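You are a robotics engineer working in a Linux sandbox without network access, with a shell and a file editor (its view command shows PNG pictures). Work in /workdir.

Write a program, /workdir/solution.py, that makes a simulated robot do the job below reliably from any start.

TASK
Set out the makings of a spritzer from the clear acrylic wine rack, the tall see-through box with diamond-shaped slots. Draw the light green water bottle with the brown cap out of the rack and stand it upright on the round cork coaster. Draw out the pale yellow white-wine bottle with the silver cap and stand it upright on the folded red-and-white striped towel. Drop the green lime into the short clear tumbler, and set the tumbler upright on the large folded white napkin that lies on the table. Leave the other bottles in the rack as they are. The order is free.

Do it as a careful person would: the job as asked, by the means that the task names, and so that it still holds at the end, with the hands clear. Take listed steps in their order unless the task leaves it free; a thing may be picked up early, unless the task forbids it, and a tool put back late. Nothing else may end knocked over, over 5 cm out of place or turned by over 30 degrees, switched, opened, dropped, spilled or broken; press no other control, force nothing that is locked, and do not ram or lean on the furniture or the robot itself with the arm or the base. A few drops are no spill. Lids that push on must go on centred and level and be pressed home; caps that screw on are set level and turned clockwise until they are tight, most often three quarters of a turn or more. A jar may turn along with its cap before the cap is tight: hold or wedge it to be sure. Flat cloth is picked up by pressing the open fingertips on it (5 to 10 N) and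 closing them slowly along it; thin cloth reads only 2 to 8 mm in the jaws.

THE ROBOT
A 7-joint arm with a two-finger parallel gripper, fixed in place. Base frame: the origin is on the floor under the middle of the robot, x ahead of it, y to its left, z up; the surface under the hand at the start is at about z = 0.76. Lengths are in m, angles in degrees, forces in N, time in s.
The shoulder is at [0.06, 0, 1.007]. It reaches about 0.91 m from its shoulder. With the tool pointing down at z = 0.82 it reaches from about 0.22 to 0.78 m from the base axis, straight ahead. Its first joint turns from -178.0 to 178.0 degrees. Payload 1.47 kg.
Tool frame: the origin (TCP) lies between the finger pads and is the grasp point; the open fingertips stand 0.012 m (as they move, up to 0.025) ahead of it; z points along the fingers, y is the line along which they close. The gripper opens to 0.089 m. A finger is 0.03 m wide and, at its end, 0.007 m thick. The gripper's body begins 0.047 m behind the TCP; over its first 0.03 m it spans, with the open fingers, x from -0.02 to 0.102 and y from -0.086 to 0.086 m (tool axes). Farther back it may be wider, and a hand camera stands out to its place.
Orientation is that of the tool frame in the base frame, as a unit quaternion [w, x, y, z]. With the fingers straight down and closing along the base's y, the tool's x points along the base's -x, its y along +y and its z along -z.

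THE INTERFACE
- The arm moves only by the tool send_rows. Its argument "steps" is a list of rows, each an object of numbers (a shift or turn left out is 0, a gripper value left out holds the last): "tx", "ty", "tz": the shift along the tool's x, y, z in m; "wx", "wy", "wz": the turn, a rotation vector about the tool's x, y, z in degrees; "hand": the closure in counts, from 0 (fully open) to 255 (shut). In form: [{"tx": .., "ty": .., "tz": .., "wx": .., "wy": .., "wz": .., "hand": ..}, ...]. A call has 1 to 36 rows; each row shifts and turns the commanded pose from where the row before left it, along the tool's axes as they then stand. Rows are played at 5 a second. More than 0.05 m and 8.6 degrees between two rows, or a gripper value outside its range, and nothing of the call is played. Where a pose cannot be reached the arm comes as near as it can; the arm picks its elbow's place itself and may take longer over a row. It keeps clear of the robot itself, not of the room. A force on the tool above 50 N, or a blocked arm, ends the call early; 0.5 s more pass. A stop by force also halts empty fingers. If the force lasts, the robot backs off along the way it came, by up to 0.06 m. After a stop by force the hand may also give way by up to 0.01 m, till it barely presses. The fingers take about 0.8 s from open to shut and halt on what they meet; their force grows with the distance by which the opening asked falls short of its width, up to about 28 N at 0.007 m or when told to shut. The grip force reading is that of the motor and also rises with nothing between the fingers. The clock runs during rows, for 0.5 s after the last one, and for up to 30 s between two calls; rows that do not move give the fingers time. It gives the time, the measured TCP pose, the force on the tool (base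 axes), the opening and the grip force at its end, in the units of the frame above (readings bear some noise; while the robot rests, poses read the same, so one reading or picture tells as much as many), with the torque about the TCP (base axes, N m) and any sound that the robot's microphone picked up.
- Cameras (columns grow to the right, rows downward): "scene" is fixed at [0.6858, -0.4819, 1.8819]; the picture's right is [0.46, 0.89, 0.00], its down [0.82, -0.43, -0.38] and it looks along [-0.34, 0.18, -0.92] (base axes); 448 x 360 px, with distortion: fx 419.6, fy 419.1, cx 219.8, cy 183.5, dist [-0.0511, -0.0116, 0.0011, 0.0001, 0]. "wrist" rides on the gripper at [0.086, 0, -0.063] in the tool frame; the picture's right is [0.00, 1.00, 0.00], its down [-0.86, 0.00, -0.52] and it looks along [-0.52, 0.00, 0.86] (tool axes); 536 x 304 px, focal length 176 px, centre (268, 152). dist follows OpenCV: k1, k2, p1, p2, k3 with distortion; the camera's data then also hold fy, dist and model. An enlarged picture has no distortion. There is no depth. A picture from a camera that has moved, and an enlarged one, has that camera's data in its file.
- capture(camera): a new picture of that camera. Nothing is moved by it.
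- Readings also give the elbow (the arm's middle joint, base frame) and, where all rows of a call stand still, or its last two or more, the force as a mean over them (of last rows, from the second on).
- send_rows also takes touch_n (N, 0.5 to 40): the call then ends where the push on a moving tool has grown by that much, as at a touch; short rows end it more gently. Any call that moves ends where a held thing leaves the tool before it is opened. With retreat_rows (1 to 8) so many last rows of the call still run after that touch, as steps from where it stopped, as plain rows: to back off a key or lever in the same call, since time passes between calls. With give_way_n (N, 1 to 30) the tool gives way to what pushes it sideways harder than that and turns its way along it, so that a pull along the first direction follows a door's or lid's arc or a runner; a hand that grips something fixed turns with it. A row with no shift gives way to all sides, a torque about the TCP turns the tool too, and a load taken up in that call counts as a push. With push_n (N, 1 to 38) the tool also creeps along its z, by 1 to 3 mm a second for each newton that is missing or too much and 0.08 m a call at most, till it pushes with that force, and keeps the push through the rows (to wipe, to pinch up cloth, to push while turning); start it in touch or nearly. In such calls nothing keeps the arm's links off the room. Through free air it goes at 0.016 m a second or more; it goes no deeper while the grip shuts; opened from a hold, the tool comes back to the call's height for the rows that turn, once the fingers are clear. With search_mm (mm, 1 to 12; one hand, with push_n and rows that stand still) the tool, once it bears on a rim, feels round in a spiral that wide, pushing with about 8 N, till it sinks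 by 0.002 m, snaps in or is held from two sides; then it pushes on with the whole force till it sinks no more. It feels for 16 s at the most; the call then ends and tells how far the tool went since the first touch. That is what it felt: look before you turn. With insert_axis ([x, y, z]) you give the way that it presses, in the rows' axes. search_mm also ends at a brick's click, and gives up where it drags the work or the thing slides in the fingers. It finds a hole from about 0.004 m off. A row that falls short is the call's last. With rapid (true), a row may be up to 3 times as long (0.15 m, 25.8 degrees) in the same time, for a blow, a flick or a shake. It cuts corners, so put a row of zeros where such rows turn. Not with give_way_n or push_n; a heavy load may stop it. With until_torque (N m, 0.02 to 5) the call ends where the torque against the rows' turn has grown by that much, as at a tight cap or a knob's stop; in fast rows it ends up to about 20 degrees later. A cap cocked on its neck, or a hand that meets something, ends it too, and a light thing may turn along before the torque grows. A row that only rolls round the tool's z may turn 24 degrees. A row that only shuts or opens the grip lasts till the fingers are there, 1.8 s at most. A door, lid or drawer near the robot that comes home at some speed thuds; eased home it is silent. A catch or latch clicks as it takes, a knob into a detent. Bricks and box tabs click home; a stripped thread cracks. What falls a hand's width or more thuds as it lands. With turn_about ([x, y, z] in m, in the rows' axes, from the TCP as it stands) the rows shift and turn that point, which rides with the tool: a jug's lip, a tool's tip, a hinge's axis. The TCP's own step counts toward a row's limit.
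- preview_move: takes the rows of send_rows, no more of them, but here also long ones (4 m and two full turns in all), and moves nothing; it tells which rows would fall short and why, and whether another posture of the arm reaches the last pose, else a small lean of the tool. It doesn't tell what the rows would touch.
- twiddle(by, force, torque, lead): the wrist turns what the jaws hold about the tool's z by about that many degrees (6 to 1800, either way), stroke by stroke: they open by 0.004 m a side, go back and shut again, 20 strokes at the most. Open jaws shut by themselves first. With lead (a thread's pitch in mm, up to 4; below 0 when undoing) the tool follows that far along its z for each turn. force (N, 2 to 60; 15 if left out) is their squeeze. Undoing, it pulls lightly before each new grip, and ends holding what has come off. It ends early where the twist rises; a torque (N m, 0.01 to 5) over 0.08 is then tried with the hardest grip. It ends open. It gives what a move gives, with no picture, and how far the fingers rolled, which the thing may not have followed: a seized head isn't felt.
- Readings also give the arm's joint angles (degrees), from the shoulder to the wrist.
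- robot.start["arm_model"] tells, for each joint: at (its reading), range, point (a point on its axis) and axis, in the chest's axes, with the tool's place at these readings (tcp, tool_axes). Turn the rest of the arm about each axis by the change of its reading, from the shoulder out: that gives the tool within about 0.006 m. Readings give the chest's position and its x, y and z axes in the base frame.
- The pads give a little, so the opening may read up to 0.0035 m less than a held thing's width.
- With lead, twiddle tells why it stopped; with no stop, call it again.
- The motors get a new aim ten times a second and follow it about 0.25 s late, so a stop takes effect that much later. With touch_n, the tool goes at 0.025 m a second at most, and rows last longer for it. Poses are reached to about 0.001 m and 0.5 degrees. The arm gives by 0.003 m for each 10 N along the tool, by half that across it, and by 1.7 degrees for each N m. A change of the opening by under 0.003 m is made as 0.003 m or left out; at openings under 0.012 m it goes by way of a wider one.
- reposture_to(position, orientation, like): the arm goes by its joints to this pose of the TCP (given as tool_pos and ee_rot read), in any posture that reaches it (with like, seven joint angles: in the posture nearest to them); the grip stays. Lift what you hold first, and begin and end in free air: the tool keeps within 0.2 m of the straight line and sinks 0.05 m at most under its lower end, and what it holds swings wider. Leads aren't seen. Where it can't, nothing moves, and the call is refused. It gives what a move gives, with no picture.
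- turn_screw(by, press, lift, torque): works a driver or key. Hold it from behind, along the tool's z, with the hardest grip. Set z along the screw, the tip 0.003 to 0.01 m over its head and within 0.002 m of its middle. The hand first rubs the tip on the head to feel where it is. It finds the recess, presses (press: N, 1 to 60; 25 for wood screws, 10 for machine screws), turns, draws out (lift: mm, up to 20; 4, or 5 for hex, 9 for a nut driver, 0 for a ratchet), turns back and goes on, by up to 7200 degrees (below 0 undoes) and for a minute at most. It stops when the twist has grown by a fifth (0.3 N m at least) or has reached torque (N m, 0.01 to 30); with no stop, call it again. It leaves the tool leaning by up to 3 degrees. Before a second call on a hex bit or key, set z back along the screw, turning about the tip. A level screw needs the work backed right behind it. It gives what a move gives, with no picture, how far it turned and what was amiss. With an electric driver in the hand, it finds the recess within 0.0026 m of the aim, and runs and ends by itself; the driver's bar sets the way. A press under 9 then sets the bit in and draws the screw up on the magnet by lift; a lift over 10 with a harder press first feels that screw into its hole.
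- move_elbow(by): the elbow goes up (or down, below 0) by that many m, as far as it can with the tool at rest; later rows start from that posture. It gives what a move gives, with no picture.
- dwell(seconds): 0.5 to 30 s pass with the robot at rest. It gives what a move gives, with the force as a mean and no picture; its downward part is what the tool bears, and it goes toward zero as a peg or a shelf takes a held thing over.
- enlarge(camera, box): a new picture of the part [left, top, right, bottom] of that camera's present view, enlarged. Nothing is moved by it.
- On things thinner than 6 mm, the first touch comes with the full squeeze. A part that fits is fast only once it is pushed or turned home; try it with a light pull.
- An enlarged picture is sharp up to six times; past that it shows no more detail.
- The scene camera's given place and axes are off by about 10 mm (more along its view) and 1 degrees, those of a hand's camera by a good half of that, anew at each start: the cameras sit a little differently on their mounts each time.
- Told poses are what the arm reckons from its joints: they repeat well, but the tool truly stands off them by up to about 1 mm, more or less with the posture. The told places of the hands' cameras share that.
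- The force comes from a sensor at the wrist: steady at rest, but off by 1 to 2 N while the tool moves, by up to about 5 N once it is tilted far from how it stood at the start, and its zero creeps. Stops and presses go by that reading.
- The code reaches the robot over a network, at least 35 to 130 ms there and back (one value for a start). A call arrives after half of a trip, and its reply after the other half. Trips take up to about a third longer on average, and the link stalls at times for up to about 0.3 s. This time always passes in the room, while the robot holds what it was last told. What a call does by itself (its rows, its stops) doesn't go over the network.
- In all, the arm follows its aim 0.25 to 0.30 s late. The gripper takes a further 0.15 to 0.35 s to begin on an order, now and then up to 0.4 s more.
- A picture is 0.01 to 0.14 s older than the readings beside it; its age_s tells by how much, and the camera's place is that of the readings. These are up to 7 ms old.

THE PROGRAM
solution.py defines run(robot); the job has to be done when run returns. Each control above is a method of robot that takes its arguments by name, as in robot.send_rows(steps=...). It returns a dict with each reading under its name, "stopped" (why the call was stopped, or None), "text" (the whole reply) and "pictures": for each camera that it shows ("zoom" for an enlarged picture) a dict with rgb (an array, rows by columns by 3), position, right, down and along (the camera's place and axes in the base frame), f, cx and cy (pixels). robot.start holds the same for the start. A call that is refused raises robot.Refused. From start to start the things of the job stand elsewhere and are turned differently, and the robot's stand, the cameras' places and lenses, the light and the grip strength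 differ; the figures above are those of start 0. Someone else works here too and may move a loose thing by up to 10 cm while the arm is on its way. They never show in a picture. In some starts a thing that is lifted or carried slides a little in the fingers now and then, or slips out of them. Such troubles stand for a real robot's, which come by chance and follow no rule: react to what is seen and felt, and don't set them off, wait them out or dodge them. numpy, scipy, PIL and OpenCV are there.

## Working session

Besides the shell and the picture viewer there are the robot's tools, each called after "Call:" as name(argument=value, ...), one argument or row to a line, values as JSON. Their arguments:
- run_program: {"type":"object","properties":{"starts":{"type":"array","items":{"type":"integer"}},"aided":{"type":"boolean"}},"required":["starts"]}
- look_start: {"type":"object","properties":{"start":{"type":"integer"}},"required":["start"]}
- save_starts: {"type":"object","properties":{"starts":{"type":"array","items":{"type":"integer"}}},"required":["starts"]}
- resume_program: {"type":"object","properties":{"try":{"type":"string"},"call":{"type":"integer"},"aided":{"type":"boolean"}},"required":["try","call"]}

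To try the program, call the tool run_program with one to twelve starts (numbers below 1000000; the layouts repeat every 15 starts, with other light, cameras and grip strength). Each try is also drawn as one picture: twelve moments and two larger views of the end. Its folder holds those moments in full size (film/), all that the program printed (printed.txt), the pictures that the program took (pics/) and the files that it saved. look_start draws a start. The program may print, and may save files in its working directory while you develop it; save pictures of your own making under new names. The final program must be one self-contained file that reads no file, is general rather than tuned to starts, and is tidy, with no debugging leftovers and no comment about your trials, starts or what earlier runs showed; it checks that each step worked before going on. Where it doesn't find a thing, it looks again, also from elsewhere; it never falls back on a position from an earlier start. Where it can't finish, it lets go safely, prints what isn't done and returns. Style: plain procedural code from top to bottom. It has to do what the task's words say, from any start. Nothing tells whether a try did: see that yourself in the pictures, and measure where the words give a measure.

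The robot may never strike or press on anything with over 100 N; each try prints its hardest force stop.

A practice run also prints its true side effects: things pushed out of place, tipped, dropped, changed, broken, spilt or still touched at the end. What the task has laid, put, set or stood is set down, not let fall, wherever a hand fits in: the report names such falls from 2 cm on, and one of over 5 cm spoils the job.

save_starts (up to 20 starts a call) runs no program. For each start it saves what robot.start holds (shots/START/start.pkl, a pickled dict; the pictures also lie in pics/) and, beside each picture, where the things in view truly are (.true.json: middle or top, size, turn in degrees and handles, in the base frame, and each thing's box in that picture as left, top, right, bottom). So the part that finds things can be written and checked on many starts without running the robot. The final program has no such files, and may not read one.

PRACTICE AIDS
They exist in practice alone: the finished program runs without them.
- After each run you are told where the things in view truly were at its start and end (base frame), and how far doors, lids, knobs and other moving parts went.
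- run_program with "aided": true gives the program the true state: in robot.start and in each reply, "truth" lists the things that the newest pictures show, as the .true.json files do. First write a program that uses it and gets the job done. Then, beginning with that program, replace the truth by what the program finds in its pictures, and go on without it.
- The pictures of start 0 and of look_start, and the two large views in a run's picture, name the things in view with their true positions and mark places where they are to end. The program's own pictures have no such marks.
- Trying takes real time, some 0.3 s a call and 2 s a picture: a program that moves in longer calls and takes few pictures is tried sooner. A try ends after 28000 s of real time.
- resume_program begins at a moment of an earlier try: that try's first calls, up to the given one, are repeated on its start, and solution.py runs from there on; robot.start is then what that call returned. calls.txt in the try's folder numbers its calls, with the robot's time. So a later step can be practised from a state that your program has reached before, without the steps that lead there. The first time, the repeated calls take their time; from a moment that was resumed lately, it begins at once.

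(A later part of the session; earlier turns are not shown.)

```bash
cd /workdir; cat src/p2_move.py src/p3_see.py
```

```text
# ---------------------------------------------------------------- moving

def measured_pose(reply):
    w, x, y, z = reply["ee_rot"]
    return np.array(reply["tool_pos"]), Rotation.from_quat([x, y, z, w]).as_matrix()


def note(job, reply, aim):
    """Keep the newest readings and the pose that the next rows start from."""
    pose = measured_pose(reply)
    adrift = np.linalg.norm(pose[0] - aim[0]) > 0.003 or np.linalg.norm(pose[1] - aim[1]) > 0.05
    job["reply"], job["q"] = reply, rad(reply["joint angles"])
    job["pose"] = pose if reply["stopped"] or adrift else aim
    trace(job, reply)
    return reply["stopped"]


def run_path(job, path, **options):
    """Send the poses as rows. Returns why the robot stopped early, or None."""
    for first in range(0, len(path), 36):
        (position, axes), rows = job["pose"], []
        for pose in path[first:first + 36]:
            spin = Rotation.from_matrix(axes.T @ pose[1]).as_rotvec(degrees=True)
            values = [*(axes.T @ (pose[0] - position)), *spin]
            rows.append(dict(zip(("tx", "ty", "tz", "wx", "wy", "wz"), map(float, values))))
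            position, axes = pose
        stopped = note(job, job["robot"].send_rows(steps=rows, **options), (position, axes))
        if stopped:
            return stopped
    return None


def move(job, pose, step=0.015, **options):
    return run_path(job, line(job["pose"], pose, step), **options)


def set_jaws(job, closure):
    """Drive the jaws and return their opening."""
    note(job, job["robot"].send_rows(steps=[{"hand": int(closure)}]), job["pose"])
    return job["reply"]["gripper_width"]


def loosen(job, by):
    """Open the jaws a little wider than they stand."""
    set_jaws(job, max(OPEN, SHUT * (1 - (job["reply"]["gripper_width"] + by) / FULL_WIDTH)))


def rest(job):
    """Stand still for a moment and return the mean upward force on the tool."""
    note(job, job["robot"].send_rows(steps=[{}] * 3), job["pose"])
    return job["reply"]["contact_force"][2]


def travel(job, way):
    """Run the empty hand along a way through free air, and make sure that it arrives."""
    stopped = run_path(job, dense(job["pose"], way, 0.035, rad(7)) + way[-1:])
    if stopped or np.linalg.norm(job["pose"][0] - way[-1][0]) > 0.006:
        raise Setback("the arm didn't get where it was sent")


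def progress(job, path):
    """The index of the pose of a path that the tool is nearest to."""
    position, axes = job["pose"]
    return int(np.argmin([np.linalg.norm(p - position) + 0.1 * np.linalg.norm(r - axes) for p, r in path]))


# ---------------------------------------------------------------- pictures

def ramp(value, low, high):
    return np.clip((value - low) / (high - low), 0, 1)


def blur(image, width):
    return cv2.GaussianBlur(image, (0, 0), width)


def disc(size):
    return cv2.getStructuringElement(cv2.MORPH_ELLIPSE, (size, size))


def as_view(picture, mount):
    """The camera of a picture, corrected by the shift and the turn with which it sits on its mount."""
    axes = np.column_stack([picture["right"], picture["down"], picture["along"]])
    return {"f": picture["f"], "centre": np.array([picture["cx"], picture["cy"]]), "size": picture["rgb"].shape[:2],
            "eye": picture["position"] + axes @ mount[:3], "axes": axes @ Rotation.from_rotvec(mount[3:]).as_matrix()}


def project(view, points):
    local = (points - view["eye"]) @ view["axes"]
    return local[..., :2] / np.maximum(local[..., 2:], 1e-3) * view["f"] + view["centre"]


def rays(view, pixels):
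    local = (pixels - view["centre"]) / view["f"]
    return unit(np.concatenate([local, np.ones_like(local[..., :1])], -1) @ view["axes"].T)


def fingertip_pixels(pictures):
    """The tips of the open fingers, which stay dark in all pictures while the room moves past."""
    grey = blur(np.float32(np.max([picture["rgb"][..., 1] for picture in pictures], 0)), 0.7)
    fine = cv2.resize(grey, None, fx=4, fy=4, interpolation=cv2.INTER_CUBIC)
    tips = []
    for column, row in ((172, 240), (364, 240)):
        around = grey[row - 70:row + 10, column - 30:column + 30]
        labels = ndimage.label(fine < 0.55 * np.percentile(around, 5) + 0.45 * np.percentile(around, 70))[0]
        finger = np.bincount(labels[4 * row - 40:4 * row + 40, 4 * column - 40:4 * column + 40].ravel())[1:].argmax()
        rows, columns = np.nonzero(labels == finger + 1)
        top = rows < rows.min() + 16
        tips.append([columns[top].mean(), rows[top].mean()])
    return (np.array(tips) - 1.5) / 4


def calibrate(job, pictures, marks):
    """Find how far the camera sits off its told place and axes.

    The fingertips have to show where they are, and each of the marks, which are flat things that
    were already found, has to lie at one place in all pictures."""
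    tips, sightings = fingertip_pixels(pictures), []
    for picture in pictures:
        for index, name in enumerate(marks):
            view = read(job, picture, name)
            score, found = find_outline(job, name, [view], job["seen"][name]["at"], 0.02)
            if score > 0.6:
                top = found["at"] + UP * THINGS[name]["height"]
                sightings.append((picture, index, top[2], project(view, top)))

    def misfit(values):
        mount, places = values[:6], values[6:].reshape(-1, 2)
        errors = [mount / 0.008]
        for picture in pictures:
            position, axes = picture["tool"]
            errors.append((project(as_view(picture, mount), position + FINGERTIPS @ axes.T) - tips).ravel())
        for picture, index, height, pixel in sightings:
            errors.append((project(as_view(picture, mount), np.r_[places[index], height]) - pixel) / 0.3)
        return np.concatenate(errors)

    guess = np.concatenate([job["mount"]] + [job["seen"][name]["at"][:2] for name in marks])
    job["mount"] = least_squares(misfit, guess, loss="soft_l1", x_scale=0.01).x[:6]


def clear_part(job, view, tool, sought, balls=()):
    """The part of a view where no finger, bottle, held lime or given ball hides the sought thing."""
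    (position, axes), gap, balls = tool, job["reply"]["gripper_width"] / 2, list(balls)
    hidden = np.zeros(np.array(view["size"]) // 4, np.uint8)
    hidden[-5:] = 1
    tip = 0.026 - 0.28 * gap
    profile = (gap - 0.003, tip), (gap + 0.01, tip), (gap - 0.005, -0.047), (gap + 0.032, -0.047)
    for side in (1, -1):
        finger = np.array([(x, side * y, z) for x in (-0.017, 0.017) for y, z in profile])
        cv2.fillConvexPoly(hidden, cv2.convexHull(np.int32(project(view, position + finger @ axes.T) / 4)), 1)
    if job["held"] == "lime":
        balls.append((position + axes[:, 2] * 0.01, 0.032))
    for name in set(BOTTLES) & set(job["seen"]) - {sought}:
        top, along = job["seen"][name]["at"], job["seen"][name]["along"]
        if name == job["held"]:
            top, along = position + UP * 0.04, -UP
        balls += [(top + along * depth, np.interp(depth, (0.05, 0.13), (0.02, 0.042)))
                  for depth in np.linspace(0.01, THINGS[name]["height"] - 0.03, 14)]
    sight = rays(view, np.dstack(np.indices(hidden.shape)[::-1]) * 4 + 1.5)
    for centre, radius in balls:
        offset = centre - view["eye"]
        hidden |= sight @ offset > np.sqrt(max(offset @ offset - radius ** 2, 0))
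    return cv2.resize(np.float32(1 - hidden), view["size"][::-1])


def tones(rgb, table):
    """Redness, blueness and lightness, all 0 for the table's colour, and the lightness of white."""
    red, green, blue = np.moveaxis(np.log((rgb + 4.0) / (table + 4)), -1, 0)
    return {"tone": np.float32(np.dstack([red - green, blue - green, green])),
            "white": np.clip(np.log(255 / table[1]), 0.2, 0.4)}


def read(job, picture, sought):
    """The view of a picture of the hand camera."""
    view = as_view(picture, job["mount"])
    return dict(view, clear=clear_part(job, view, picture["tool"], sought), **tones(picture["rgb"], job["table colour"]))


def read_scene(job, picture, sought, shift):
    """The view of a new picture of the fixed camera."""
    lens = np.array([[picture["f"], 0, picture["cx"]], [0, picture["f"], picture["cy"]], [0, 0, 1]])
    view, rgb = as_view(picture, np.zeros(6)), cv2.undistort(picture["rgb"], lens, picture["dist"])
    view["eye"] = view["eye"] + shift
    clear = clear_part(job, view, job["pose"], sought, zip(*arm_balls(job["arm"], job["q"], HAND)))
    return dict(view, clear=clear, **tones(rgb, np.median(rgb, (0, 1))))


def square_grid(centre, axes, half, step):
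    """Points (rows, columns, 3) round a centre, with the columns along the first of the axes."""
    ticks = np.arange(-round(half / step), round(half / step) + 1) * step
    return centre + ticks[None, :, None] * axes[:, 0] + ticks[:, None, None] * axes[:, 1]


def sample(view, points):
    """The three tones at the points, and whether the points are in sight."""
    pixels = np.clip(project(view, points), -9, 9999).astype(np.float32)
    tone = cv2.remap(view["tone"], pixels, None, cv2.INTER_LINEAR, borderMode=cv2.BORDER_REPLICATE)
    return tone.transpose(2, 0, 1), cv2.remap(view["clear"], pixels, None, cv2.INTER_LINEAR)


def slope(image):
    """The gradient as a complex number."""
    return (cv2.Sobel(image, -1, 1, 0) + 1j * cv2.Sobel(image, -1, 0, 1)) / 8


def saturated(field, level):
    return field / np.sqrt(np.abs(field) ** 2 + level ** 2)


def correlate(field, points, weights):
    """For each place, the weighted mean of a field at the points (complex, in pixels) round it."""
    size = int(np.abs(points).max()) + 2
    kernel = np.zeros((2 * size + 1, 2 * size + 1), complex)
    left, top = np.floor(points.real).astype(int), np.floor(points.imag).astype(int)
    for column, row in ((left, top), (left + 1, top), (left, top + 1), (left + 1, top + 1)):
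        share = (1 - np.abs(points.real - column)) * (1 - np.abs(points.imag - row))
        np.add.at(kernel, (size + row, size + column), share * weights / len(points))
    parts = [(field.real, kernel.real)] + [(field.imag, kernel.imag)] * np.iscomplexobj(field)
    return sum(cv2.filter2D(np.float32(a), -1, np.float32(b), borderType=cv2.BORDER_CONSTANT) for a, b in parts)


def summit(scores):
    """The highest of the scores and its index on each axis, refined to a fraction."""
    index = np.array(np.unravel_index(scores.argmax(), scores.shape))
    padded, fine = np.pad(scores, 1, mode="edge"), index.astype(float)
    for axis, step in enumerate(np.eye(scores.ndim, dtype=int)):
        before, best, after = (padded[tuple(index + 1 + side * step)] for side in (-1, 0, 1))
        fine[axis] += 0.5 * (after - before) / max(2 * best - before - after, 1e-9)
    return scores.max(), fine


def point_at(grid, row, column):
    return grid[0, 0] + row * (grid[1, 0] - grid[0, 0]) + column * (grid[0, 1] - grid[0, 0])


# ---------------------------------------------------------------- finding things

def outline_field(name, tone, white):
    """Evidence of a thing's outline in a top view: along the outward normal for an edge, and at
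    twice the normal's angle for the tumbler's rim, which is a thin dark line."""
    red, blue, light = tone
    if name == "tumbler":
        ridge = cv2.morphologyEx(blur(light, 0.5), cv2.MORPH_BLACKHAT, disc(5))
        first = slope(blur(ridge, 0.8))
        bend = slope(np.float32(first.real)) + 1j * slope(np.float32(first.imag))
        plain = cv2.erode(np.uint8((red < 0.3) & (blue > -0.2)), disc(3))
        return -saturated(bend, 0.008) * ramp(ridge, 0.01, 0.04) * plain
    if name == "towel":
        stripes = cv2.morphologyEx(ramp(red, 0.2, 0.6), cv2.MORPH_OPEN, disc(7))
        inside = 2 * blur(cv2.morphologyEx(stripes, cv2.MORPH_CLOSE, disc(13)), 3)
    elif name == "coaster":
        inside = ramp(-blue, 0.04, 0.3) * ramp(red, -0.15, -0.05) * ramp(-blue, 0.75, 0.55)
    else:
        inside = light / white
    return -saturated(slope(blur(inside, 1.2)), 0.08)


def outline(name, angle):
    """Points of a thing's outline in m and their outward normals, both as complex numbers."""
    radius = THINGS[name]["radius"]
    if name in CLOTHS:
        normals = np.repeat([1, 1j, -1, -1j], 80)
        square = normals * (1 + 1j * np.tile(np.linspace(-0.92, 0.92, 80), 4))
        return (square.real * CLOTHS[name] + 1j * square.imag * radius) * np.exp(1j * angle), normals * np.exp(1j * angle)
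    normals = np.exp(1j * np.linspace(0, 2 * np.pi, 240, endpoint=False))
    return (radius - 0.001 if name == "tumbler" else radius) * normals, normals


def on_table(job, points):
    """Whether the points lie over the free part of the table, in front of the rack."""
    into, left = np.moveaxis(((points - job["rack"][0]) @ job["rack"][1])[..., :2], -1, 0)
    return (-0.6 < into) & (into < -0.05) & (-0.45 < left) & (left < 0.6)


def find_outline(job, name, views, centre, reach):
    """Where a flat thing or the tumbler fits the views best, within reach of the centre."""
    step, height = 0.002, THINGS[name]["height"] * UP
    grid = square_grid(centre + height, np.eye(3), reach + 1.5 * THINGS[name]["radius"], step)
    field = sight = 0
    for view in views:
        tone, clear = sample(view, grid)
        field, sight = field + outline_field(name, tone, view["white"]) * clear, sight + clear
    field, sight = field / np.maximum(sight, 1), np.minimum(sight, 1)
    angles = rad(np.arange(0, 180 if name == "towel" else 90, 3.0) if name in CLOTHS else [0.0])
    scores = []
    for angle in angles:
        points, normals = outline(name, angle)
        fit = correlate(field, points / step, normals ** (2 if name == "tumbler" else 1))
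        scores.append(fit / (0.25 + 0.75 * correlate(sight, points / step, 1)))
    allowed = on_table(job, grid) & (apart(grid, centre) < reach)
    scores = np.array(scores) * allowed
    score, (turned, row, column) = summit(scores)
    DBG.update(scores=scores.max(0), grid=grid, field=field, sight=sight)
    return score, {"at": point_at(grid, row, column) - height, "angle": rad(3 * turned)}


def find_lime(job, name, views, centre, reach):
    """The lime: a green patch whose outline fits an ellipsoid on the table, within reach of the centre."""
    half_axes = np.array([0.0295, 0.024, 0.023])
    grid = square_grid(centre + UP * half_axes[2], np.eye(3), reach + 0.05, 0.003)
    green = sight = 0
    for view in views:
        tone, clear = sample(view, grid)
        green, sight = green + lime_green(tone) * clear, sight + clear
    green = np.float32(green / np.maximum(sight, 1))
    ring = np.exp(1j * np.linspace(0, 2 * np.pi, 60)) / 0.003
    scores = correlate(green, 0.015 * ring, 1) - 1.5 * correlate(green, 0.05 * ring, 1)
    allowed = on_table(job, grid) & (apart(grid, centre) < reach)
    score, index = summit(scores * allowed)
    DBG.update(scores=scores * allowed, grid=grid)
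    middle = point_at(grid, *index)
    eyes, edges = [], []
    for view in views:
        column, row = np.round(project(view, middle)).astype(int)
        patch = np.uint8(blur(lime_green(view["tone"].transpose(2, 0, 1)), 0.7) > 0.5)
        for contour in cv2.findContours(patch, cv2.RETR_EXTERNAL, cv2.CHAIN_APPROX_NONE)[0]:
            if len(contour) > 12 and cv2.pointPolygonTest(contour, (int(column), int(row)), False) > 0:
                pixels = contour[:, 0] + 0.5 * unit(contour[:, 0] - contour[:, 0].mean(0))
                edges.append(rays(view, pixels))
                eyes.append(np.tile(view["eye"], (len(pixels), 1)))
    if not edges:
        return 0, None

    def misfit(pose):
        scale = turn(UP, pose[2]) / half_axes
        offset = (np.vstack(eyes) - [pose[0], pose[1], middle[2]]) @ scale
        return np.linalg.norm(np.cross(offset, unit(np.vstack(edges) @ scale)), axis=1) - 1

    fit = min((least_squares(misfit, [*middle[:2], angle], loss="cauchy", f_scale=0.08, x_scale=[1, 1, 100])
               for angle in (0, 1, 2)), key=lambda fit: fit.cost)
    DBG.update(res=np.median(np.abs(fit.fun)))
    return score * ramp(np.median(np.abs(fit.fun)), 0.25, 0.12), {"at": np.r_[fit.x[:2], centre[2]], "angle": fit.x[2]}


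def lime_green(tone):
    return ramp(-tone[1], 0.2, 0.6) * ramp(-tone[0], -0.06, 0.04)


def find_cap(name, views, top, along, reach, depths):
    """Where the round top of a cap fits the views, within reach sideways. A choice of depths takes two views."""
    across = unit(np.cross(along, views[0]["axes"][:, 1]))
    axes, step = np.column_stack([across, np.cross(along, across)]), 0.0007
    normals = np.exp(1j * np.linspace(0, 2 * np.pi, 200, endpoint=False))
    ring = normals * np.tile([0.0138, 0.0154], 100) / step
    grid, scores = square_grid(top, axes, reach + 0.022, step), []
    for depth in depths:
        field = colour = sight = 0
        for view in views:
            (red, blue, light), clear = sample(view, grid + along * depth)
            edges = sum(slope(blur(image, 1)) ** 2 for image in (2 * red, blue, light))
            field, sight = field + saturated(edges, 0.02 ** 2) * clear, sight + clear
            colour = colour + ramp(np.abs(red + 1j * blue - THINGS[name]["cap hue"]), 0.17, 0.1) * clear
        sight = np.maximum(sight, min(2, len(depths)))
        scores.append(correlate(field / sight, ring, normals ** 2) * ramp(correlate(colour / sight, 0.6 * ring, 1), 0.2, 0.6))
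    scores = np.array(scores) * (np.linalg.norm(grid - top, axis=-1) < reach)
    DBG.update(scores=scores.max(0), grid=grid, prof=scores.max((1, 2)), field=field)
    score, (depth, row, column) = summit(scores)
    return score, {"at": point_at(grid, row, column) + along * np.interp(depth, range(len(depths)), depths), "along": along}


def find_water_bottle(job, view):
    """The green bottle with the brown cap in the rack's top row, seen from above."""
    step, ahead = 0.002, job["arm"]["ahead"]
    grid = square_grid(ahead * 0.8 + UP * SLOT_HEIGHT, np.eye(3), 0.5, step)
    (red, blue, light), clear = sample(view, grid)
    green = ramp(-red, 0.08, 0.3) * ramp(-blue, 0.15, 0.45) * clear
    brown = ramp(red, 0.08, 0.25) * ramp(-light, 0.1, 0.4) * clear
    cream = ramp(-blue, 0.03, 0.12) * ramp(np.abs(red), 0.2, 0.1) * clear
    share = np.linspace(0, 1, 30)
    flank, circle = 0.06 + 0.08 * share + 1j * (0.018 + 0.021 * share), np.exp(2j * np.pi * share)
    pattern = [(green, np.concatenate([flank.real + 1j * side * flank.imag for side in (-0.6, 0, 0.6)]), 0.45),
               (green, np.r_[flank + 0.012j, flank.conj() - 0.012j], -0.45),
               (brown, 0.012 * circle + 0.01, 0.35), (brown, 0.026 * circle + 0.01, -0.2),
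               (cream, 0.009 * circle + 0.035, 0.2)]
    angles = azimuth(ahead) + rad(np.arange(-30, 31, 3.0))
    scores = np.array([sum(correlate(image, points * np.exp(1j * angle) / step, weight)
                           for image, points, weight in pattern) for angle in angles])
    score, (turned, row, column) = summit(scores)
    DBG.update(scores=scores.max(0), grid=grid)
    return score, {"at": point_at(grid, row, column), "along": heading(angles[0] + rad(3 * turned))}


def yellowness(view, top, along):
    """How yellow the body of a bottle with its cap at top looks."""
    (red, blue, _), _ = sample(view, square_grid(top + along * 0.12, np.eye(3), 0.02, 0.002))
    return np.mean(ramp(-blue, 0.03, 0.15) * ramp(np.abs(red), 0.25, 0.12))
```

```bash
cd /workdir; cat src/p4_look.py src/p4_plan.py
```

```text
# ---------------------------------------------------------------- looking
# job["seen"] tells for each thing where it is "at": the middle of its foot, with its "angle", or for
# a bottle the top of its cap, with the direction "along" which its foot lies.

def take_picture(job, camera="wrist"):
    picture = job["robot"].capture(camera=camera)["pictures"][camera]
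    return dict(picture, tool=measured_pose(job["reply"]))


def pictures_from(job, poses):
    """Visit each of the poses that the arm can get to, and take a picture there."""
    for pose in poses:
        if go(job, pose):
            yield take_picture(job)


def vantages(job, places):
    """Tool poses from (azimuth off the rack, distance, height over the table, heading, pitch)."""
    ahead = azimuth(job["arm"]["ahead"])
    return [(heading(ahead + rad(off)) * distance + UP * (TABLE + height), tool_axes(ahead + rad(facing), rad(pitch)))
            for off, distance, height, facing, pitch in places]


def racked(job, name):
    return name in BOTTLES and name in job["seen"] and job["seen"][name]["along"][2] > -0.5


def in_place(job, name):
    """Whether a thing was last seen upright on or in its goal."""
    seen, goal = job["seen"], THINGS[name]["goal"]
    if name not in seen or goal not in seen or racked(job, name):
        return False
    return apart(seen[name]["at"], seen[goal]["at"]) < THINGS[goal]["within"]


def ground(job, point):
    """The point at the level of what lies on the table there."""
    for name in MATS:
        if name in job["seen"] and apart(point, job["seen"][name]["at"]) < THINGS[name]["radius"]:
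            return np.r_[point[:2], TABLE + THINGS[name]["height"]]
    return np.r_[point[:2], TABLE]


def find(job, name, views, reach):
    """The score and the place of a thing's best fit within reach of where it was last seen."""
    last = job["seen"].get(name)
    if racked(job, name):
        depths = np.arange(-0.05, 0.031, 0.002) if len(views) > 1 else [0.0]
        return find_cap(name, views, last["at"], last["along"], min(reach, 0.03), depths)
    if name in BOTTLES:
        depths = np.arange(-0.012, 0.013, 0.004) if reach > NEARBY else [0.0]
        return find_cap(name, views, last["at"], -UP, min(reach, ASTRAY), depths)
    centre = last["at"] if last else job["rack"][0] - job["rack"][1][:, 0] * 0.3
    if name in MATS or not last:
        centre = np.r_[centre[:2], TABLE]
    else:
        centre = ground(job, centre) + UP * 0.012 * (name == "lime" and in_place(job, name))
    return (find_lime if name == "lime" else find_outline)(job, name, views, centre, reach)


def sighting(job, name, views, reach):
    """By how much a thing shows more clearly than it has to, and where. A new place needs more proof."""
    fits = []
    for within, doubt in [(reach, 0.15)] + [(NEARBY, 0)] * (name in job["seen"]):
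        score, found = find(job, name, views, within)
        fits.append((score - THINGS[name]["sure"] - doubt, found))
    return max(fits, key=lambda fit: fit[0])


def locate(job, name, pictures, reach=ASTRAY):
    """Note where the pictures show a thing, if they do. For a mat that shows poorly, the fixed camera helps."""
    margin, found = sighting(job, name, [read(job, picture, name) for picture in pictures], reach)
    seen_log(job, name, margin, found, pictures)
    if margin < 0.04 and name in MATS and "scene shift" in job:
        other, place = sighting(job, name, [read_scene(job, take_picture(job, "scene"), name, job["scene shift"])], reach)
        seen_log(job, name, other, place, [])
        if other > margin:
            unmoved = name in job["seen"] and apart(place["at"], job["seen"][name]["at"]) < 0.012
            margin, found = other, job["seen"][name] if unmoved else place
    if margin > 0:
        job["seen"][name] = found
    return margin > 0


def look_again(job, name):
    return locate(job, name, [take_picture(job)])


def rack_pictures(job):
    """Pairs of pictures of the rack's top row, from the front left and the front right."""
    face, (into, left, _) = job["rack"][0], job["rack"][1].T
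    for distance, height, pitch in ((0.29, 0.03, 15), (0.26, 0.07, 25), (0.33, 0.02, 25)):
        pair = list(pictures_from(job, [(face - into * distance + left * 0.12 * side + UP * height,
                                         tool_axes(azimuth(into) - rad(15) * side, rad(pitch))) for side in (1, -1)]))
        if len(pair) == 2:
            yield pair


def table_pictures(job, name):
    """Time and again the last few pictures of a tour: round a thing's last place, then over the table."""
    poses, pictures = vantages(job, TABLE_VIEWS + SEARCH_VIEWS), []
    if name in job["seen"]:
        place = job["seen"][name]["at"]
        poses[:0] = [backed_off((place, tool_axes(azimuth(place) + rad(swing), rad(45))), distance)
                     for swing, distance in ((20, 0.2), (-20, 0.2), (0, 0.3))]
    for picture in pictures_from(job, poses):
        pictures = pictures[-2:] + [picture]
        yield pictures


def search(job, name):
    """Look for a thing from one place after another, and forget its old place if it doesn't show."""
    if name in job["seen"] or name not in BOTTLES:
        for pictures in rack_pictures(job) if racked(job, name) else table_pictures(job, name):
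            if locate(job, name, pictures, ANYWHERE):
                return True
    job["seen"].pop(name, None)
    return False


def in_sight(job, pose, name):
    """The share of a thing's outline that the camera would see with the tool at a pose."""
    (position, axes), told = pose, job["robot"].start["pictures"]["wrist"]
    origin, turned = measured_pose(job["robot"].start)
    moved = {key: axes @ turned.T @ told[key] for key in ("right", "down", "along")}
    view = as_view(dict(told, position=position + axes @ turned.T @ (told["position"] - origin), **moved), job["mount"])
    rim = outline(name, job["seen"][name]["angle"])[0][None]
    points = job["seen"][name]["at"] + np.dstack([rim.real, rim.imag, np.full(rim.shape, THINGS[name]["height"])])
    return cv2.remap(clear_part(job, view, pose, name), np.float32(project(view, points)), None, cv2.INTER_LINEAR).mean()


def set_rack(job, caps, into):
    """Note the two bottles' caps and the rack's frame."""
    job["seen"].update({name: {"at": caps[name], "along": into} for name in BOTTLES})
    face = np.mean([caps[name] + into * THINGS[name]["out"] for name in BOTTLES], 0)
    job["rack"] = face, np.column_stack([into, np.cross(UP, into), UP])


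def find_rack(job, pictures):
    """Find the water bottle from above, and the wine bottle in the slot beside it."""
    for picture in pictures:
        view = read(job, picture, WATER)
        score, water = find_water_bottle(job, view)
        into = water["along"]
        beside = [water["at"] + into * (THINGS[WATER]["out"] - THINGS[WINE]["out"]) + np.cross(UP, into) * offset
                  for offset in (SLOT_PITCH, -SLOT_PITCH)]
        yellow = [yellowness(view, top, into) for top in beside]
        log('rack', score, yellow, water)
        if score > 0.45 and max(yellow) > 0.25:
            return set_rack(job, {WATER: water["at"], WINE: beside[np.argmax(yellow)]}, into)
    raise Setback("the two bottles don't show in the rack")


def measure_rack(job):
    """Measure both caps; the line between them gives the rack's turn."""
    into, left, _ = job["rack"][1].T
    for pair in rack_pictures(job):
        if all(locate(job, name, pair) for name in BOTTLES):
            caps = {name: job["seen"][name]["at"] for name in BOTTLES}
            across = caps[WINE] - caps[WATER] + into * (THINGS[WINE]["out"] - THINGS[WATER]["out"])
            if abs(np.linalg.norm(across) - SLOT_PITCH) < 0.006:
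                return set_rack(job, caps, heading(azimuth(np.cross(across * (across @ left), UP))))
    raise Setback("the bottles' caps can't be measured")


def align_scene(job):
    """Find how far the fixed camera is off, from the mats that both cameras show."""
    view = read_scene(job, take_picture(job, "scene"), None, 0)
    fits = {name: find(job, name, [view], 0.07) for name in MATS if name in job["seen"]}
    shifts = [job["seen"][name]["at"] - found["at"] for name, (score, found) in fits.items() if score > 0.65]
    log('scene', [round(f[0],2) for f in fits.values()], np.array(shifts).round(3).tolist())
    if shifts:
        job["scene shift"] = np.mean(shifts, 0)


def survey(job):
    """Calibrate the cameras and find the rack, its two bottles and the things on the table."""
    pictures = list(pictures_from(job, vantages(job, TABLE_VIEWS + RACK_VIEWS[:1])))
    if len(pictures) < 2:
        raise Setback("the arm can't get a view of the table")
    of_table = pictures[:-1]
    job["table colour"] = np.median([picture["rgb"][60:180] for picture in of_table], axis=(0, 1, 2))
    calibrate(job, pictures, [])
    find_rack(job, chain(pictures[-1:], pictures_from(job, vantages(job, RACK_VIEWS[1:]))))
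    calibrate(job, pictures, [name for name in ("coaster", "napkin") if locate(job, name, of_table, ANYWHERE)])
    missing = [name for name in (*MATS, "tumbler", "lime") if not locate(job, name, of_table, ANYWHERE)]
    align_scene(job)
    for name in missing:
        if not locate(job, name, of_table, ANYWHERE):
            search(job, name)
    measure_rack(job)


def inspect(job):
    """Look over the table once more. A mat that a thing stands on may be too well hidden to show."""
    pictures = list(pictures_from(job, vantages(job, TABLE_VIEWS)))
    for name in (*ORDER, *MATS):
        if name in job["seen"] and not racked(job, name):
            if not (pictures and locate(job, name, pictures)) and name not in MATS:
                search(job, name)


# ---------------------------------------------------------------- the room

def bottle_shape(name, top, along):
    """Obstacles for a bottle with the top of its cap at top and its foot in the direction along."""
    bottle, across = THINGS[name], unit(np.cross(along, UP + [0.01, 0, 0]))
    frame = top, np.column_stack([along, across, np.cross(along, across)])
    return [box(frame, (0.01, 0, 0), (0.1, 0, 0), 0.018),
            box(frame, (0.125, 0, 0), (bottle["height"] - 0.02, 0, 0), bottle["radius"])]


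def room_obstacles(job, *leave_out):
    """What the arm has to keep clear of, as far as it is known by now.

    The rack's frame has its origin on the rack's face, midway between the two bottles' slots, and
    its axes point into the rack, to the left and up."""
    if "rack" not in job:
        return [box((job["arm"]["ahead"] * 0.65, turn(UP, azimuth(job["arm"]["ahead"]))), (0, -1, 0), (1, 1, 2))]
    rack, low_slot = job["rack"], -SLOT_PITCH / 2
    obstacles = [box(rack, (0, -1, -1), (1, 1, 1)),                          # rack
                 box(rack, (-0.03, -1, -1), (1, 1, -0.28)),                  # books under it
                 box(rack, (-0.095, 0.2, -1), (1, 1, 1)),                    # shelf
                 box(rack, (-0.225, 0.36, -1), (-0.185, 0.46, -0.345)),      # brush
                 box(rack, (-0.135, -1, -1), (1, -0.3, -0.13)),              # wine glasses
                 box(rack, (-0.22, -1, -1), (1, -0.45, -0.33)),              # tray
                 box(rack, (-0.097, low_slot, -0.149), (0, low_slot, -0.149), 0.018),
                 box(rack, (-0.078, 0, -0.228), (0, 0, -0.228), 0.018)]      # other bottles
    for name, seen in job["seen"].items():
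        if name in leave_out:
            continue
        if name in BOTTLES:
            obstacles += bottle_shape(name, seen["at"], seen["along"])
        elif name in ("tumbler", "lime"):
            obstacles.append(column(seen["at"], THINGS[name]["height"], THINGS[name]["radius"]))
    return obstacles


def goal_spot(job, name):
    """Where a thing's foot is to go: the middle of its goal, or a little off it if that is tight."""
    thing, goal, seen = THINGS[name], THINGS[name]["goal"], job["seen"]
    if name == "lime":
        return seen[goal]["at"] + UP * 0.084
    middle = seen[goal]["at"] + UP * THINGS[goal]["height"]
    shifts = np.array([heading(a) * r for r in (0, 0.5, 1) for a in rad(np.arange(0, 360, 30))])
    spots = middle + shifts * THINGS[goal]["leeway"]
    obstacles = room_obstacles(job, name, "lime")
    if goal != "coaster" and "coaster" in seen:
        obstacles.append(column(seen["coaster"]["at"], 0.3, 0.08))
    if goal != "towel" and "towel" in seen:
        frame = seen["towel"]["at"], turn(UP, seen["towel"]["angle"])
        obstacles.append(box(frame, (-0.06, -0.06, 0), (0.06, 0.06, 0.1)))
    heights = np.linspace(0.03, thing["height"] * 0.6 + 0.02, 5)
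    gaps = gaps_to(obstacles, spots[:, None] + heights[:, None] * UP, thing["radius"])
    return spots[np.argmax(np.minimum(gaps, 0.03) - 0.3 * np.linalg.norm(spots - middle, axis=1))]


def bare_spots(job):
    """Free places on the bare table for the held thing, the nearest first."""
    face, (into, left, _) = job["rack"][0], job["rack"][1].T
    spots = [np.r_[(face - into * out + left * aside)[:2], TABLE]
             for out in (0.2, 0.27, 0.34, 0.4) for aside in np.arange(-0.2, 0.31, 0.07)]
    others = [(seen["at"], THINGS[name]["radius"]) for name, seen in job["seen"].items() if name != job["held"]]
    spots = [spot for spot in spots if all(apart(spot, place) > radius + 0.08 for place, radius in others)]
    return sorted(spots, key=lambda spot: apart(spot, job["pose"][0]))


# ---------------------------------------------------------------- grips
# A grip tells the tool's "pose" on the thing, the pose "ready" before it, the direction "inward"
# of the last stretch, the "lift" that follows, the balls of the loaded "hand", the TCP's place
# "over" the thing's foot once it is upright, and a "merit" from 0 to 1.

def neck_grip(name, top, along, beside, slant):
    """The tool's pose at a bottle's neck, slanted toward beside, with the camera behind the cap."""
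    z = along * np.cos(slant) + beside * np.sin(slant)
    x = beside * np.cos(slant) - along * np.sin(slant)
    return top + along * NECK_GRIP - z * 0.003, np.column_stack([x, np.cross(z, x), z])


def draw_path(job, name, side, slant):
    """Poses that draw a bottle out of its slot and swing it upright.

    The jaws can't bear a level bottle by its neck. So the foot slides along the slot while the
    neck rises as far as the slot allows, and it leaves the rack only when the bottle is steep."""
    length, radius, top = THINGS[name]["height"], THINGS[name]["radius"], job["seen"][name]["at"]
    into, left = job["rack"][1].T[:2]
    out = (job["rack"][0] - top) @ into
    face = top + into * out - UP * radius * np.sqrt(2)
    depths = np.minimum([length - out, 0.165, 0.1, 0.06, 0.04, 0.03, 0.02, 0.012], length - out)
    tilts = rad([0, 3, 10, 18.5, 26.5, 32.5, 39, 45])
    path = []
    for share in np.linspace(0, 7, 25)[1:]:
        depth, tilt = np.interp(share, range(8), depths), np.interp(share, range(8), tilts)
        foot = face + into * depth + UP * (radius * np.sqrt(1 + np.cos(tilt) ** 2) + 0.003)
        along = into * np.cos(tilt) - UP * np.sin(tilt)
        position, axes = neck_grip(name, foot - along * length, along, side * left, slant)
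        path.append((position, turn(left, -rad(3.5) * min(1, tilt / rad(35))) @ axes))
    position, axes = path[-1]
    for share in np.linspace(0, 1, 17)[1:]:
        path.append((position - into * 0.19 * share - UP * 0.09 * share ** 2,
                     turn(left, rad(48.5) * share) @ axes))
    return path


def bottle_grips(job, name):
    """Grips on a bottle's neck: from either side if it lies in the rack, from all round if it stands."""
    bottle, top, along = THINGS[name], job["seen"][name]["at"], job["seen"][name]["along"]
    standing, grips = not racked(job, name), []
    sides = rad(np.arange(0, 360, 30)) if standing else (1, -1, 1, -1)
    for (slant, merit), side in product(((38, 1), (33, 0.7), (44, 0.6)), sides):
        beside = heading(side) if standing else side * np.cross(UP, along)
        pose = neck_grip(name, top, along, beside, rad(slant))
        body = np.linspace(0.14, bottle["height"] - 0.025, 4)[:, None] - NECK_GRIP
        grips.append({"pose": pose, "ready": (pose[0] - along * 0.1 - beside * 0.015, pose[1]), "inward": along,
                      "lift": line(pose, raised(pose, HOVER)) if standing else draw_path(job, name, side, rad(slant)),
                      "hand": np.vstack([HAND, np.hstack([body * (along @ pose[1]), [[bottle["radius"]]] * 4])]),
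                      "over": bottle["height"] - NECK_GRIP, "merit": merit})
    return grips


def tumbler_grips(job, name):
    """Grips across the tumbler just under its rim."""
    foot, grips = job["seen"][name]["at"], []
    for pitch, merit in ((70, 1), (88, 0.9), (55, 0.85), (42, 0.6)):
        for swing in (0, 25, -25, 50, -50, 80, -80):
            axes = tool_axes(azimuth(foot) + rad(swing), rad(pitch))
            pose = foot + UP * 0.073, axes
            grips.append({"pose": pose, "ready": backed_off(pose, 0.11), "inward": axes[:, 2],
                          "lift": line(pose, raised(pose, HOVER + 0.005)),
                          "hand": np.vstack([HAND, [*(-0.03 * UP @ axes), 0.048]]),
                          "over": 0.073, "merit": merit * (1 - abs(swing) / 400)})
    return grips


def lime_grips(job, name):
    """Fingertip grips on the lime, best across its short axis."""
    foot, angle, grips = job["seen"][name]["at"], job["seen"][name]["angle"], []
    for pitch, merit in ((90, 1), (72, 0.95), (55, 0.85), (40, 0.7)):
        for skew in rad(np.arange(0, 360, 22.5)):
            axes = tool_axes(angle + skew, rad(pitch))
            pose = foot + UP * 0.025 - axes[:, 2] * 0.01, axes
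            grips.append({"pose": pose, "ready": backed_off(pose, 0.12), "inward": axes[:, 2],
                          "lift": line(pose, raised(backed_off(pose, 0.03), 0.045 - 0.03 * np.sin(rad(pitch)))),
                          "hand": np.vstack([HAND, (0, 0, 0.01, 0.03)]),
                          "over": 0.034, "merit": merit * (1 - 0.6 * abs(np.sin(skew)))})
    return grips


def possible_grips(job, name):
    return (bottle_grips if name in BOTTLES else tumbler_grips if name == "tumbler" else lime_grips)(job, name)


# ---------------------------------------------------------------- planning

def go(job, pose):
    """Take the empty hand to a pose by a free way. Returns whether there is one."""
    for _ in range(3):
        job["seed"] += 1
        ways = routes(job["arm"], job["q"], pose, room_obstacles(job), OPEN_HAND, job["seed"])[0]
        if ways:
            travel(job, ways[0])
            return True
    return False


def carry_path(job, start, position, tilt, swing, bulge, arch):
    """Poses round the shoulder from start to position. The way sinks late or rises just in time.

    The tool turns by the rotation vector tilt, and about the vertical by swing. bulge widens the
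    arc and arch lifts it. The last three may be arrays of one length: one path for each."""
    swing, bulge, arch = (np.asarray(value)[..., None] for value in (swing, bulge, arch))
    centre = job["arm"]["point"][0] * [1, 1, 0]
    first, last = start[0] - centre, position - centre
    sweep, path = wrap(azimuth(last) - azimuth(first)), []
    for time in np.linspace(0, 1, 31)[1:]:
        share = (time + time * time * (3 - 2 * time)) / 2
        radius = np.hypot(*first[:2]) * (1 - share) + np.hypot(*last[:2]) * share + bulge * np.sin(np.pi * share)
        level = share ** 2 if last[2] < first[2] else ramp((1 - share) * apart(first, last), 0.24, 0.12)
        height = first[2] + (last[2] - first[2]) * level + arch * min(1, 10 * share, 10 - 10 * share)
        spin = Rotation.from_rotvec(swing * UP * share) * Rotation.from_rotvec(tilt * share)
        path.append((centre + heading(azimuth(first) + sweep * share) * radius + UP * height, spin.as_matrix() @ start[1]))
    return path


def plan_carry(job, name, grip, q, start, spot):
    """How well each of the postures q can carry a thing from start to a spot and let go of it.

    Also returns the best path for each, which ends a little above the spot. With the lime, the
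    tool ends pointing straight down."""
    arm, obstacles = job["arm"], room_obstacles(job, name, THINGS[name]["goal"])
    end = spot + UP * grip["over"]
    tilt = Rotation.align_vectors([-UP], [start[1][:, 2]])[0].as_rotvec() * (name == "lime")
    options = [(swing, *detour) for swing in rad(np.arange(-180, 181, 20))
               for detour in ((0, 0), (-0.12, 0), (0.1, 0), (0, 0.05))]
    swing, bulge, arch = np.tile(options, (len(q), 1)).T
    path = carry_path(job, start, end + UP * HOVER, tilt, swing, bulge, arch)
    axes = path[-1][1]
    down = [(end + UP * HOVER * share, axes) for share in (0.5, 0)]
    away = [(end - axes[:, :, 2] * distance, axes) for distance in (0, 0.025, 0.05, 0.075)]
    q, carried = follow(arm, np.repeat(q, len(options), 0), path + down, obstacles, grip["hand"])
    grade = np.minimum(carried, follow(arm, q, away, obstacles, OPEN_HAND)[1])
    grade = (grade * (1 - 0.05 * np.abs(swing) - 0.5 * np.abs(bulge) - 6 * arch)).reshape(-1, len(options))
    return grade.max(1), [carry_path(job, start, end + UP * HOVER, tilt, *options[i]) for i in grade.argmax(1)]


def plan_fetch(job, name):
    """Choose the grip, and the way to it, with which a thing's whole journey goes best."""
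    arm, obstacles = job["arm"], room_obstacles(job, name)
    grips = possible_grips(job, name)
    promise = []
    for grip in grips:
        q = postures(arm, grip["pose"], tries=24)
        promise.append(grip["merit"] * follow(arm, q, [grip["pose"]], obstacles, OPEN_HAND)[1].max() if len(q) else 0)
    best = 0, None, None
    for index in np.argsort(promise)[::-1][:12]:
        grip = grips[index]
        if best[0] >= min(0.6, promise[index]):
            break
        job["seed"] += 1
        ways, q, grade = routes(arm, job["q"], grip["ready"], room_obstacles(job), OPEN_HAND, job["seed"])
        if not ways:
            continue
        q, reached = follow(arm, q, line(grip["ready"], grip["pose"]), obstacles, OPEN_HAND)
        q, lifted = follow(arm, q, grip["lift"], obstacles, HAND)
        grade = np.minimum(np.minimum(reached, lifted), 1.3 * grade)
        keep = [i for i in np.argsort(-grade)[:6] if grade[i] * grip["merit"] > best[0]]
        if keep:
            carried = plan_carry(job, name, grip, q[keep], grip["lift"][-1], goal_spot(job, name))[0]
            values = np.minimum(grade[keep], carried) * grip["merit"]
            if values.max() > best[0]:
                best = values.max(), grip, ways[keep[values.argmax()]]
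    if best[0] <= 0:
        raise Setback(f"the arm has no way to take the {name} to the {THINGS[name]['goal']}")
    log('plan', name, '%.2f' % best[0], [i for i,g in enumerate(grips) if g is best[1]], 'promise %.2f' % max(promise), 'seed', job['seed'])
    return best[1:]
```

```bash
cd /workdir; cat src/p5_steps.py src/dbg.py; cat tmp/env.py tmp/sum.py
```

```text
# ---------------------------------------------------------------- handling

def require(job, name):
    if not search(job, name):
        raise Setback(f"the {name} is nowhere to be seen")


def same_grip(job, name, chosen):
    """The chosen grip, for the place where the thing was seen last."""
    return min(possible_grips(job, name), key=lambda grip: np.linalg.norm(grip["pose"][1] - chosen["pose"][1]))


def stays(job, name, within):
    """Look at a thing again, and tell whether it still is where it was."""
    last = job["seen"][name]["at"]
    return look_again(job, name) and np.linalg.norm(job["seen"][name]["at"] - last) < within


def approach(job, name):
    """Bring the open hand close before a thing, following it if it is moved. Returns the grip."""
    for _ in range(5):
        planned = job["seen"][name]["at"]
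        grip, way = plan_fetch(job, name)
        travel(job, way)
        if not look_again(job, name):
            require(job, name)
        elif np.linalg.norm(job["seen"][name]["at"] - planned) < 0.015:
            grip = same_grip(job, name, grip)
            move(job, (grip["pose"][0] - grip["inward"] * 0.075, grip["pose"][1]))
            if stays(job, name, 0.006):
                return same_grip(job, name, grip)
            move(job, grip["ready"])
            look_again(job, name)
    raise Setback(f"the {name} doesn't stay where it is seen")


def withdraw(job, name, grip):
    """Open the jaws, leave a thing the way the hand came, and see where it is now."""
    job["held"] = None
    set_jaws(job, OPEN)
    position, axes = job["pose"]
    move(job, (position - grip["inward"] * 0.1, axes))
    if racked(job, name) or not look_again(job, name):
        require(job, name)


def released(job):
    """Note that the held thing now stands under the tool."""
    name, foot = job["held"], ground(job, job["pose"][0])
    if name == "tumbler" and in_place(job, "lime"):
        job["seen"]["lime"]["at"] = foot
    job["seen"][name] = {"at": foot + UP * THINGS[name]["height"] * (name in BOTTLES), "along": -UP, "angle": 0.0}
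    job["held"] = None


def carry_along(job, path, step=0.02, swing=rad(5)):
    """Run a path with a thing in the jaws, and go on where it has merely shifted in them.

    Returns whether the thing is still held."""
    for _ in range(10):
        stopped = run_path(job, dense(job["pose"], path, step, swing))
        if job["reply"]["gripper_width"] < THINGS[job["held"]]["width"][0] - 0.008:
            return False
        if not stopped:
            return True
        if "left the tool" not in stopped:
            break
        path = path[progress(job, path):]
    raise Setback(f"the arm was stopped while it carried the {job['held']}")


def carry(job, path):
    """Carry the held thing over the table. If it slips out, rise clear of it and see where it is."""
    name = job["held"]
    if not carry_along(job, path):
        released(job)
        move(job, raised(job["pose"], 0.04))
        withdraw(job, name, {"inward": job["pose"][1][:, 2]})
        raise Setback(f"the {name} slipped out of the jaws")


def pick_up(job, name):
    """Grip a thing and lift it or draw it out. Returns the grip."""
    grip = approach(job, name)
    before = grip["pose"][0] - grip["inward"] * 0.065, grip["pose"][1]
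    touched = run_path(job, [before] + line(before, grip["pose"], 0.005), touch_n=4)
    narrowest, widest = THINGS[name]["width"]
    if touched and np.linalg.norm(job["pose"][0] - grip["pose"][0]) > 0.005 \
            or not narrowest < set_jaws(job, SHUT) < widest:
        withdraw(job, name, grip)
        raise Setback(f"the jaws missed the {name}")
    job["held"] = name
    try:
        if carry_along(job, grip["lift"], 0.01, rad(2.5)):
            return grip
    except Setback:
        path = [grip["pose"]] + grip["lift"]
        run_path(job, dense(job["pose"], path[progress(job, path)::-1], 0.01, rad(2.5)))
    withdraw(job, name, grip)
    raise Setback(f"the {name} didn't come along")


def bring(job, name, grip):
    """Carry the held thing to a little above its goal, with a look at the goal as late as it shows."""
    goal = THINGS[name]["goal"]
    for _ in range(4):
        grades, (path,) = plan_carry(job, name, grip, job["q"][None], job["pose"], goal_spot(job, name))
        if grades[0] <= 0:
            raise Setback(f"the arm has no way to take the {name} to the {goal}")
        sight = np.array([in_sight(job, pose, goal) for pose in path])
        last = np.flatnonzero(sight >= min(0.65, sight.max()))[-1]
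        log('carry', grades, last, sight[::3], sight[last])
        carry(job, path[:last + 1])
        planned = job["seen"][goal]["at"]
        if not look_again(job, goal) and sight[last] > 0.6:
            carry(job, [raised(job["pose"], 0.06)])
            if not look_again(job, goal):
                del job["seen"][goal]
                raise Setback(f"the {goal} is gone")
        elif apart(job["seen"][goal]["at"], planned) < 0.012:
            end = goal_spot(job, name) + UP * (grip["over"] + HOVER), path[-1][1]
            return carry(job, path[last + 1:-1] + [end])
    raise Setback(f"the {goal} doesn't stay where it is seen")


def set_down(job, depth):
    """Lower the held thing till it stands, hand its weight over, let go and back off."""
    name = job["held"]
    hanging, lowest = rest(job), raised(job["pose"], -depth)
    while job["pose"][0][2] > lowest[0][2] + 0.002 and move(job, lowest, 0.003, touch_n=3):
        for _ in range(8):
            pressed = rest(job) - hanging
            if pressed > THINGS[name]["weight"]:
                return let_go(job)
            move(job, raised(job["pose"], -0.0012 - 0.00015 * (THINGS[name]["weight"] - pressed)))
    raise Setback(f"the {name} met nothing to stand on")


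def let_go(job):
    """Open and back off. A bottle is first loosened, and followed down if its cap hangs on a pad."""
    standing = job["reply"]["contact_force"][2]
    if job["held"] in BOTTLES:
        loosen(job, 0.008)
        for _ in range(3):
            if job["reply"]["contact_force"][2] < standing - 4:
                move(job, raised(job["pose"], -0.004))
    released(job)
    set_jaws(job, OPEN)
    move(job, backed_off(job["pose"], 0.08))


def drop_lime(job):
    """Lower the lime into the tumbler's mouth till the fingertips are just above the rim, and let it fall."""
    above = job["pose"]
    if move(job, raised(above, -HOVER), 0.004, touch_n=2.5):
        move(job, above)
        raise Setback("the lime met the tumbler's rim")
    loosen(job, 0.016)
    released(job)
    move(job, raised(above, 0.04))
    set_jaws(job, OPEN)


def put_aside(job, grip):
    """Stand the held thing on a free part of the table, or failing that right where it is."""
    for spot in bare_spots(job)[:8]:
        grades, (path,) = plan_carry(job, job["held"], grip, job["q"][None], job["pose"], spot)
        if grades[0] > 0:
            carry(job, path)
            break
    set_down(job, job["pose"][0][2] - TABLE - grip["over"] + 0.02)


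def deliver(job, name):
    """Take a thing to its goal, and see that it is there."""
    goal = THINGS[name]["goal"]
    for thing in (goal, name):
        if thing not in job["seen"]:
            require(job, thing)
    grip = pick_up(job, name)
    try:
        bring(job, name, grip)
        if name == "lime":
            drop_lime(job)
        else:
            set_down(job, HOVER + 0.03)
    finally:
        if job["held"]:
            put_aside(job, grip)
    pictures = [take_picture(job)]
    if not locate(job, name, pictures):
        require(job, name)
    else:
        locate(job, goal, pictures)
    if not in_place(job, name):
        raise Setback(f"the {name} ended beside its place")


def run(robot):
    job = {"robot": robot, "arm": arm_model(robot.start), "seen": {}, "held": None, "seed": 0, "mount": np.zeros(6)}
    note(job, robot.start, measured_pose(robot.start))
    try:
        survey(job)
        for _ in range(3):
            for name in ORDER:
                for _ in range(3):
                    try:
                        if not in_place(job, name):
                            deliver(job, name)
                    except Setback as trouble:
                        print(f"Setback: {trouble}.")
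            inspect(job)
            if all(in_place(job, name) for name in ORDER):
                break
    except Setback as trouble:
        print(f"Given up: {trouble}.")
    for name in ORDER:
        if not in_place(job, name):
            print(f"Not done: the {name} is not at the {THINGS[name]['goal']}.")


np.set_printoptions(precision=4, suppress=True, linewidth=220)
LOG=open('log.txt','w',buffering=1)
def log(*a): print(*a,file=LOG)
def trace(job, r):
    if 'tool_pos' not in r: return
    import inspect as I
    who = [f.function for f in I.stack()[2:5]]
    p, R = measured_pose(r)
    e = np.degrees(Rotation.from_matrix(R @ job['pose'][1].T).as_rotvec())
    log(f"T {'<'.join(who)[:34]:34s} t={r['time']} p={p} dp={((p-job['pose'][0])*1000).round(1)} dr={e.round(1)} F={r['contact_force']} T={r['wrist_torque']} w={r['gripper_width']} g={r['gripper_force']} q={[round(a) for a in r['joint angles']]} {r['stopped'] or ''} {r.get('sound') or ''}")

import pickle
DATA=[];TRUE={}
TN={'tumbler':'tumbler','lime':'lime',WINE:'white wine bottle',WATER:'mineral water bottle','napkin':'folded napkin','towel':'folded tea towel','coaster':'coaster'}
def true_at(name):
    t=TRUE.get(TN[name])
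    if t is None: return None
    c=np.array(t['centre'])
    if name in BOTTLES:
        l=0.1535 if name==WINE else 0.144
        return c-heading(rad(t['yaw']-90))*l-UP*0.002 if t['tilt']>45 else c+UP*l
    return np.r_[c[:2],t['foot_top_z'][0]]
def seen_log(job,name,score,found,views):
    t=true_at(name)
    log(f"S {name[:7]:7s} {score+THINGS[name]['sure']:.2f} n={len(views)} pic={len(DATA)-1}",None if not found else found['at'].round(3),'' if t is None or not found else 'err %s'%((found['at']-t)@job['rack'][1]*1000).round(0))
def take_picture(job,camera="wrist"):
    import inspect as I,copy
    r=job["robot"].capture(camera=camera)
    for t in r.get('truth',[]): TRUE[t['name']]=t
    pic=dict(r["pictures"][camera], tool=measured_pose(job["reply"]))
    DATA.append({'tag':'<'.join(f.function for f in I.stack()[1:4]),'pic':pic,'truth':dict(TRUE),'job':copy.deepcopy({k:v for k,v in job.items() if k not in('robot','reply')}),'reply':{k:job['reply'][k] for k in ('gripper_width','tool_pos','ee_rot')}})
    return pic
_run=run
def run(robot):
    for t in robot.start.get('truth',[]): TRUE[t['name']]=t
    try: _run(robot)
    finally: pickle.dump(DATA,open('data.pkl','wb'))
import sys,os
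sys.path.insert(0,'/workdir/tmp')
from load import *
_src=''.join(open('/workdir/src/'+f).read() for f in ('p0_head.py','p1_arm.py','p2_move.py','p3_see.py','p4_look.py','p4_plan.py','p5_steps.py'))
open('/tmp/_all.py','w').write(_src)
exec(compile(_src,'/tmp/_all.py','exec'))
np.set_printoptions(precision=3,suppress=True,linewidth=200)
def log(*a): pass
def trace(*a): pass
LAST={}
def seen_log(job,name,score,found,views): LAST.update(score=score,found=found)
TN={'tumbler':'tumbler','lime':'lime',WINE:'white wine bottle',WATER:'mineral water bottle','napkin':'folded napkin','towel':'folded tea towel','coaster':'coaster'}
def setpose(job,d):
    x,y,z,w=Rotation.from_matrix(d['pose'][1]).as_quat()
    job['reply']={'tool_pos':d['pose'][0],'ee_rot':[w,x,y,z],'gripper_width':d['w']};job['pose']=d['pose'];job['held']=d['held']
def truth(d,name):
    t=d['truth'][TN[name]];c=np.array(t['centre'])
    if name in BOTTLES:
        l=0.1535 if name==WINE else 0.144
        if t['tilt']>45:
            into=heading(rad(t['yaw']-90)); return {'at':c-into*l-UP*0.002,'along':into}
        return {'at':c+UP*l,'along':-UP}
    return {'at':np.r_[c[:2],t['foot_top_z'][0] if name=='tumbler' else TABLE],'angle':rad(t['yaw'])}
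def set_truth(job,d):
    job['seen']={n:truth(d,n) for n in TN if TN[n] in d['truth']}
def second(at,r=0.03):
    s=DBG['scores'];g=DBG['grid'];return s[np.linalg.norm((g-at)[...,:2],axis=-1)>r].max()
def old_runs():
    R=runs()
    for D in R.values():
        for d in D: d['pic'].setdefault('tool',d['pose'])
    return R
def old_job(k): return pickle.load(open('/workdir/tmp/cal_%s.pkl'%k,'rb'))
def data(run): return pickle.load(open('/workdir/runs/%s/data.pkl'%run,'rb'))
def job_at(D,i):
    import copy
    j=copy.deepcopy(D[i]['job']);j['reply']=D[i]['reply'];return j
def show(run,idx,cols=3):
    D=data(run);ims=[]
    for i in idx:
        im=D[i]['pic']['rgb'].copy();j=job_at(D,i)
        if 'table colour' in j:
            v=read(j,D[i]['pic']);im[cv2.Canny(np.uint8((v['clear']>0.5)*255),50,100)>0]=(255,255,0)
        ims.append(im)
    mont(ims,cols,labels=['%d %s'%(i,D[i]['tag']) for i in idx])
import sys,glob,re,os
for d in sorted(glob.glob('/workdir/runs/%s_*'%sys.argv[1]),key=lambda d:int(d.split('start')[-1])):
    L=open(d+'/log.txt').read().split('\n')
    stops=[(l.split()[1].split('<')[0]+'<'+l.split()[1].split('<')[1] if '<' in l.split()[1] else l.split()[1],re.search(r't=([\d.]+)',l).group(1),l.split(']')[-1].strip()[:60]) for l in L if l.startswith('T ') and l.split(']')[-1].strip() and 'set_down' not in l[:40]]
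    T=[l for l in L if l.startswith('T ')]
    print(os.path.basename(d),re.search(r't=([\d.]+)',T[-1]).group(0),'plans',[l.split()[-6] if 0 else re.search(r' (\d\.\d\d) ',l).group(1) for l in L if l.startswith('plan')],open(d+'/printed.txt').read().replace('\n',' ')[-600:])
    for s in stops: print('     ',*s)
    for l in L:
        if l.startswith('S '):
            m=re.search(r'err \[(.*)\]',l);sc=float(l[10:14]) if l[10]!='-' else 0
            e=max(abs(float(x)) for x in m.group(1).split()[:2]) if m else 0
            if (e>7 and 'pic=3 ' not in l) or sc<0.5 and 'coaster' not in l: print('     ',l)
```

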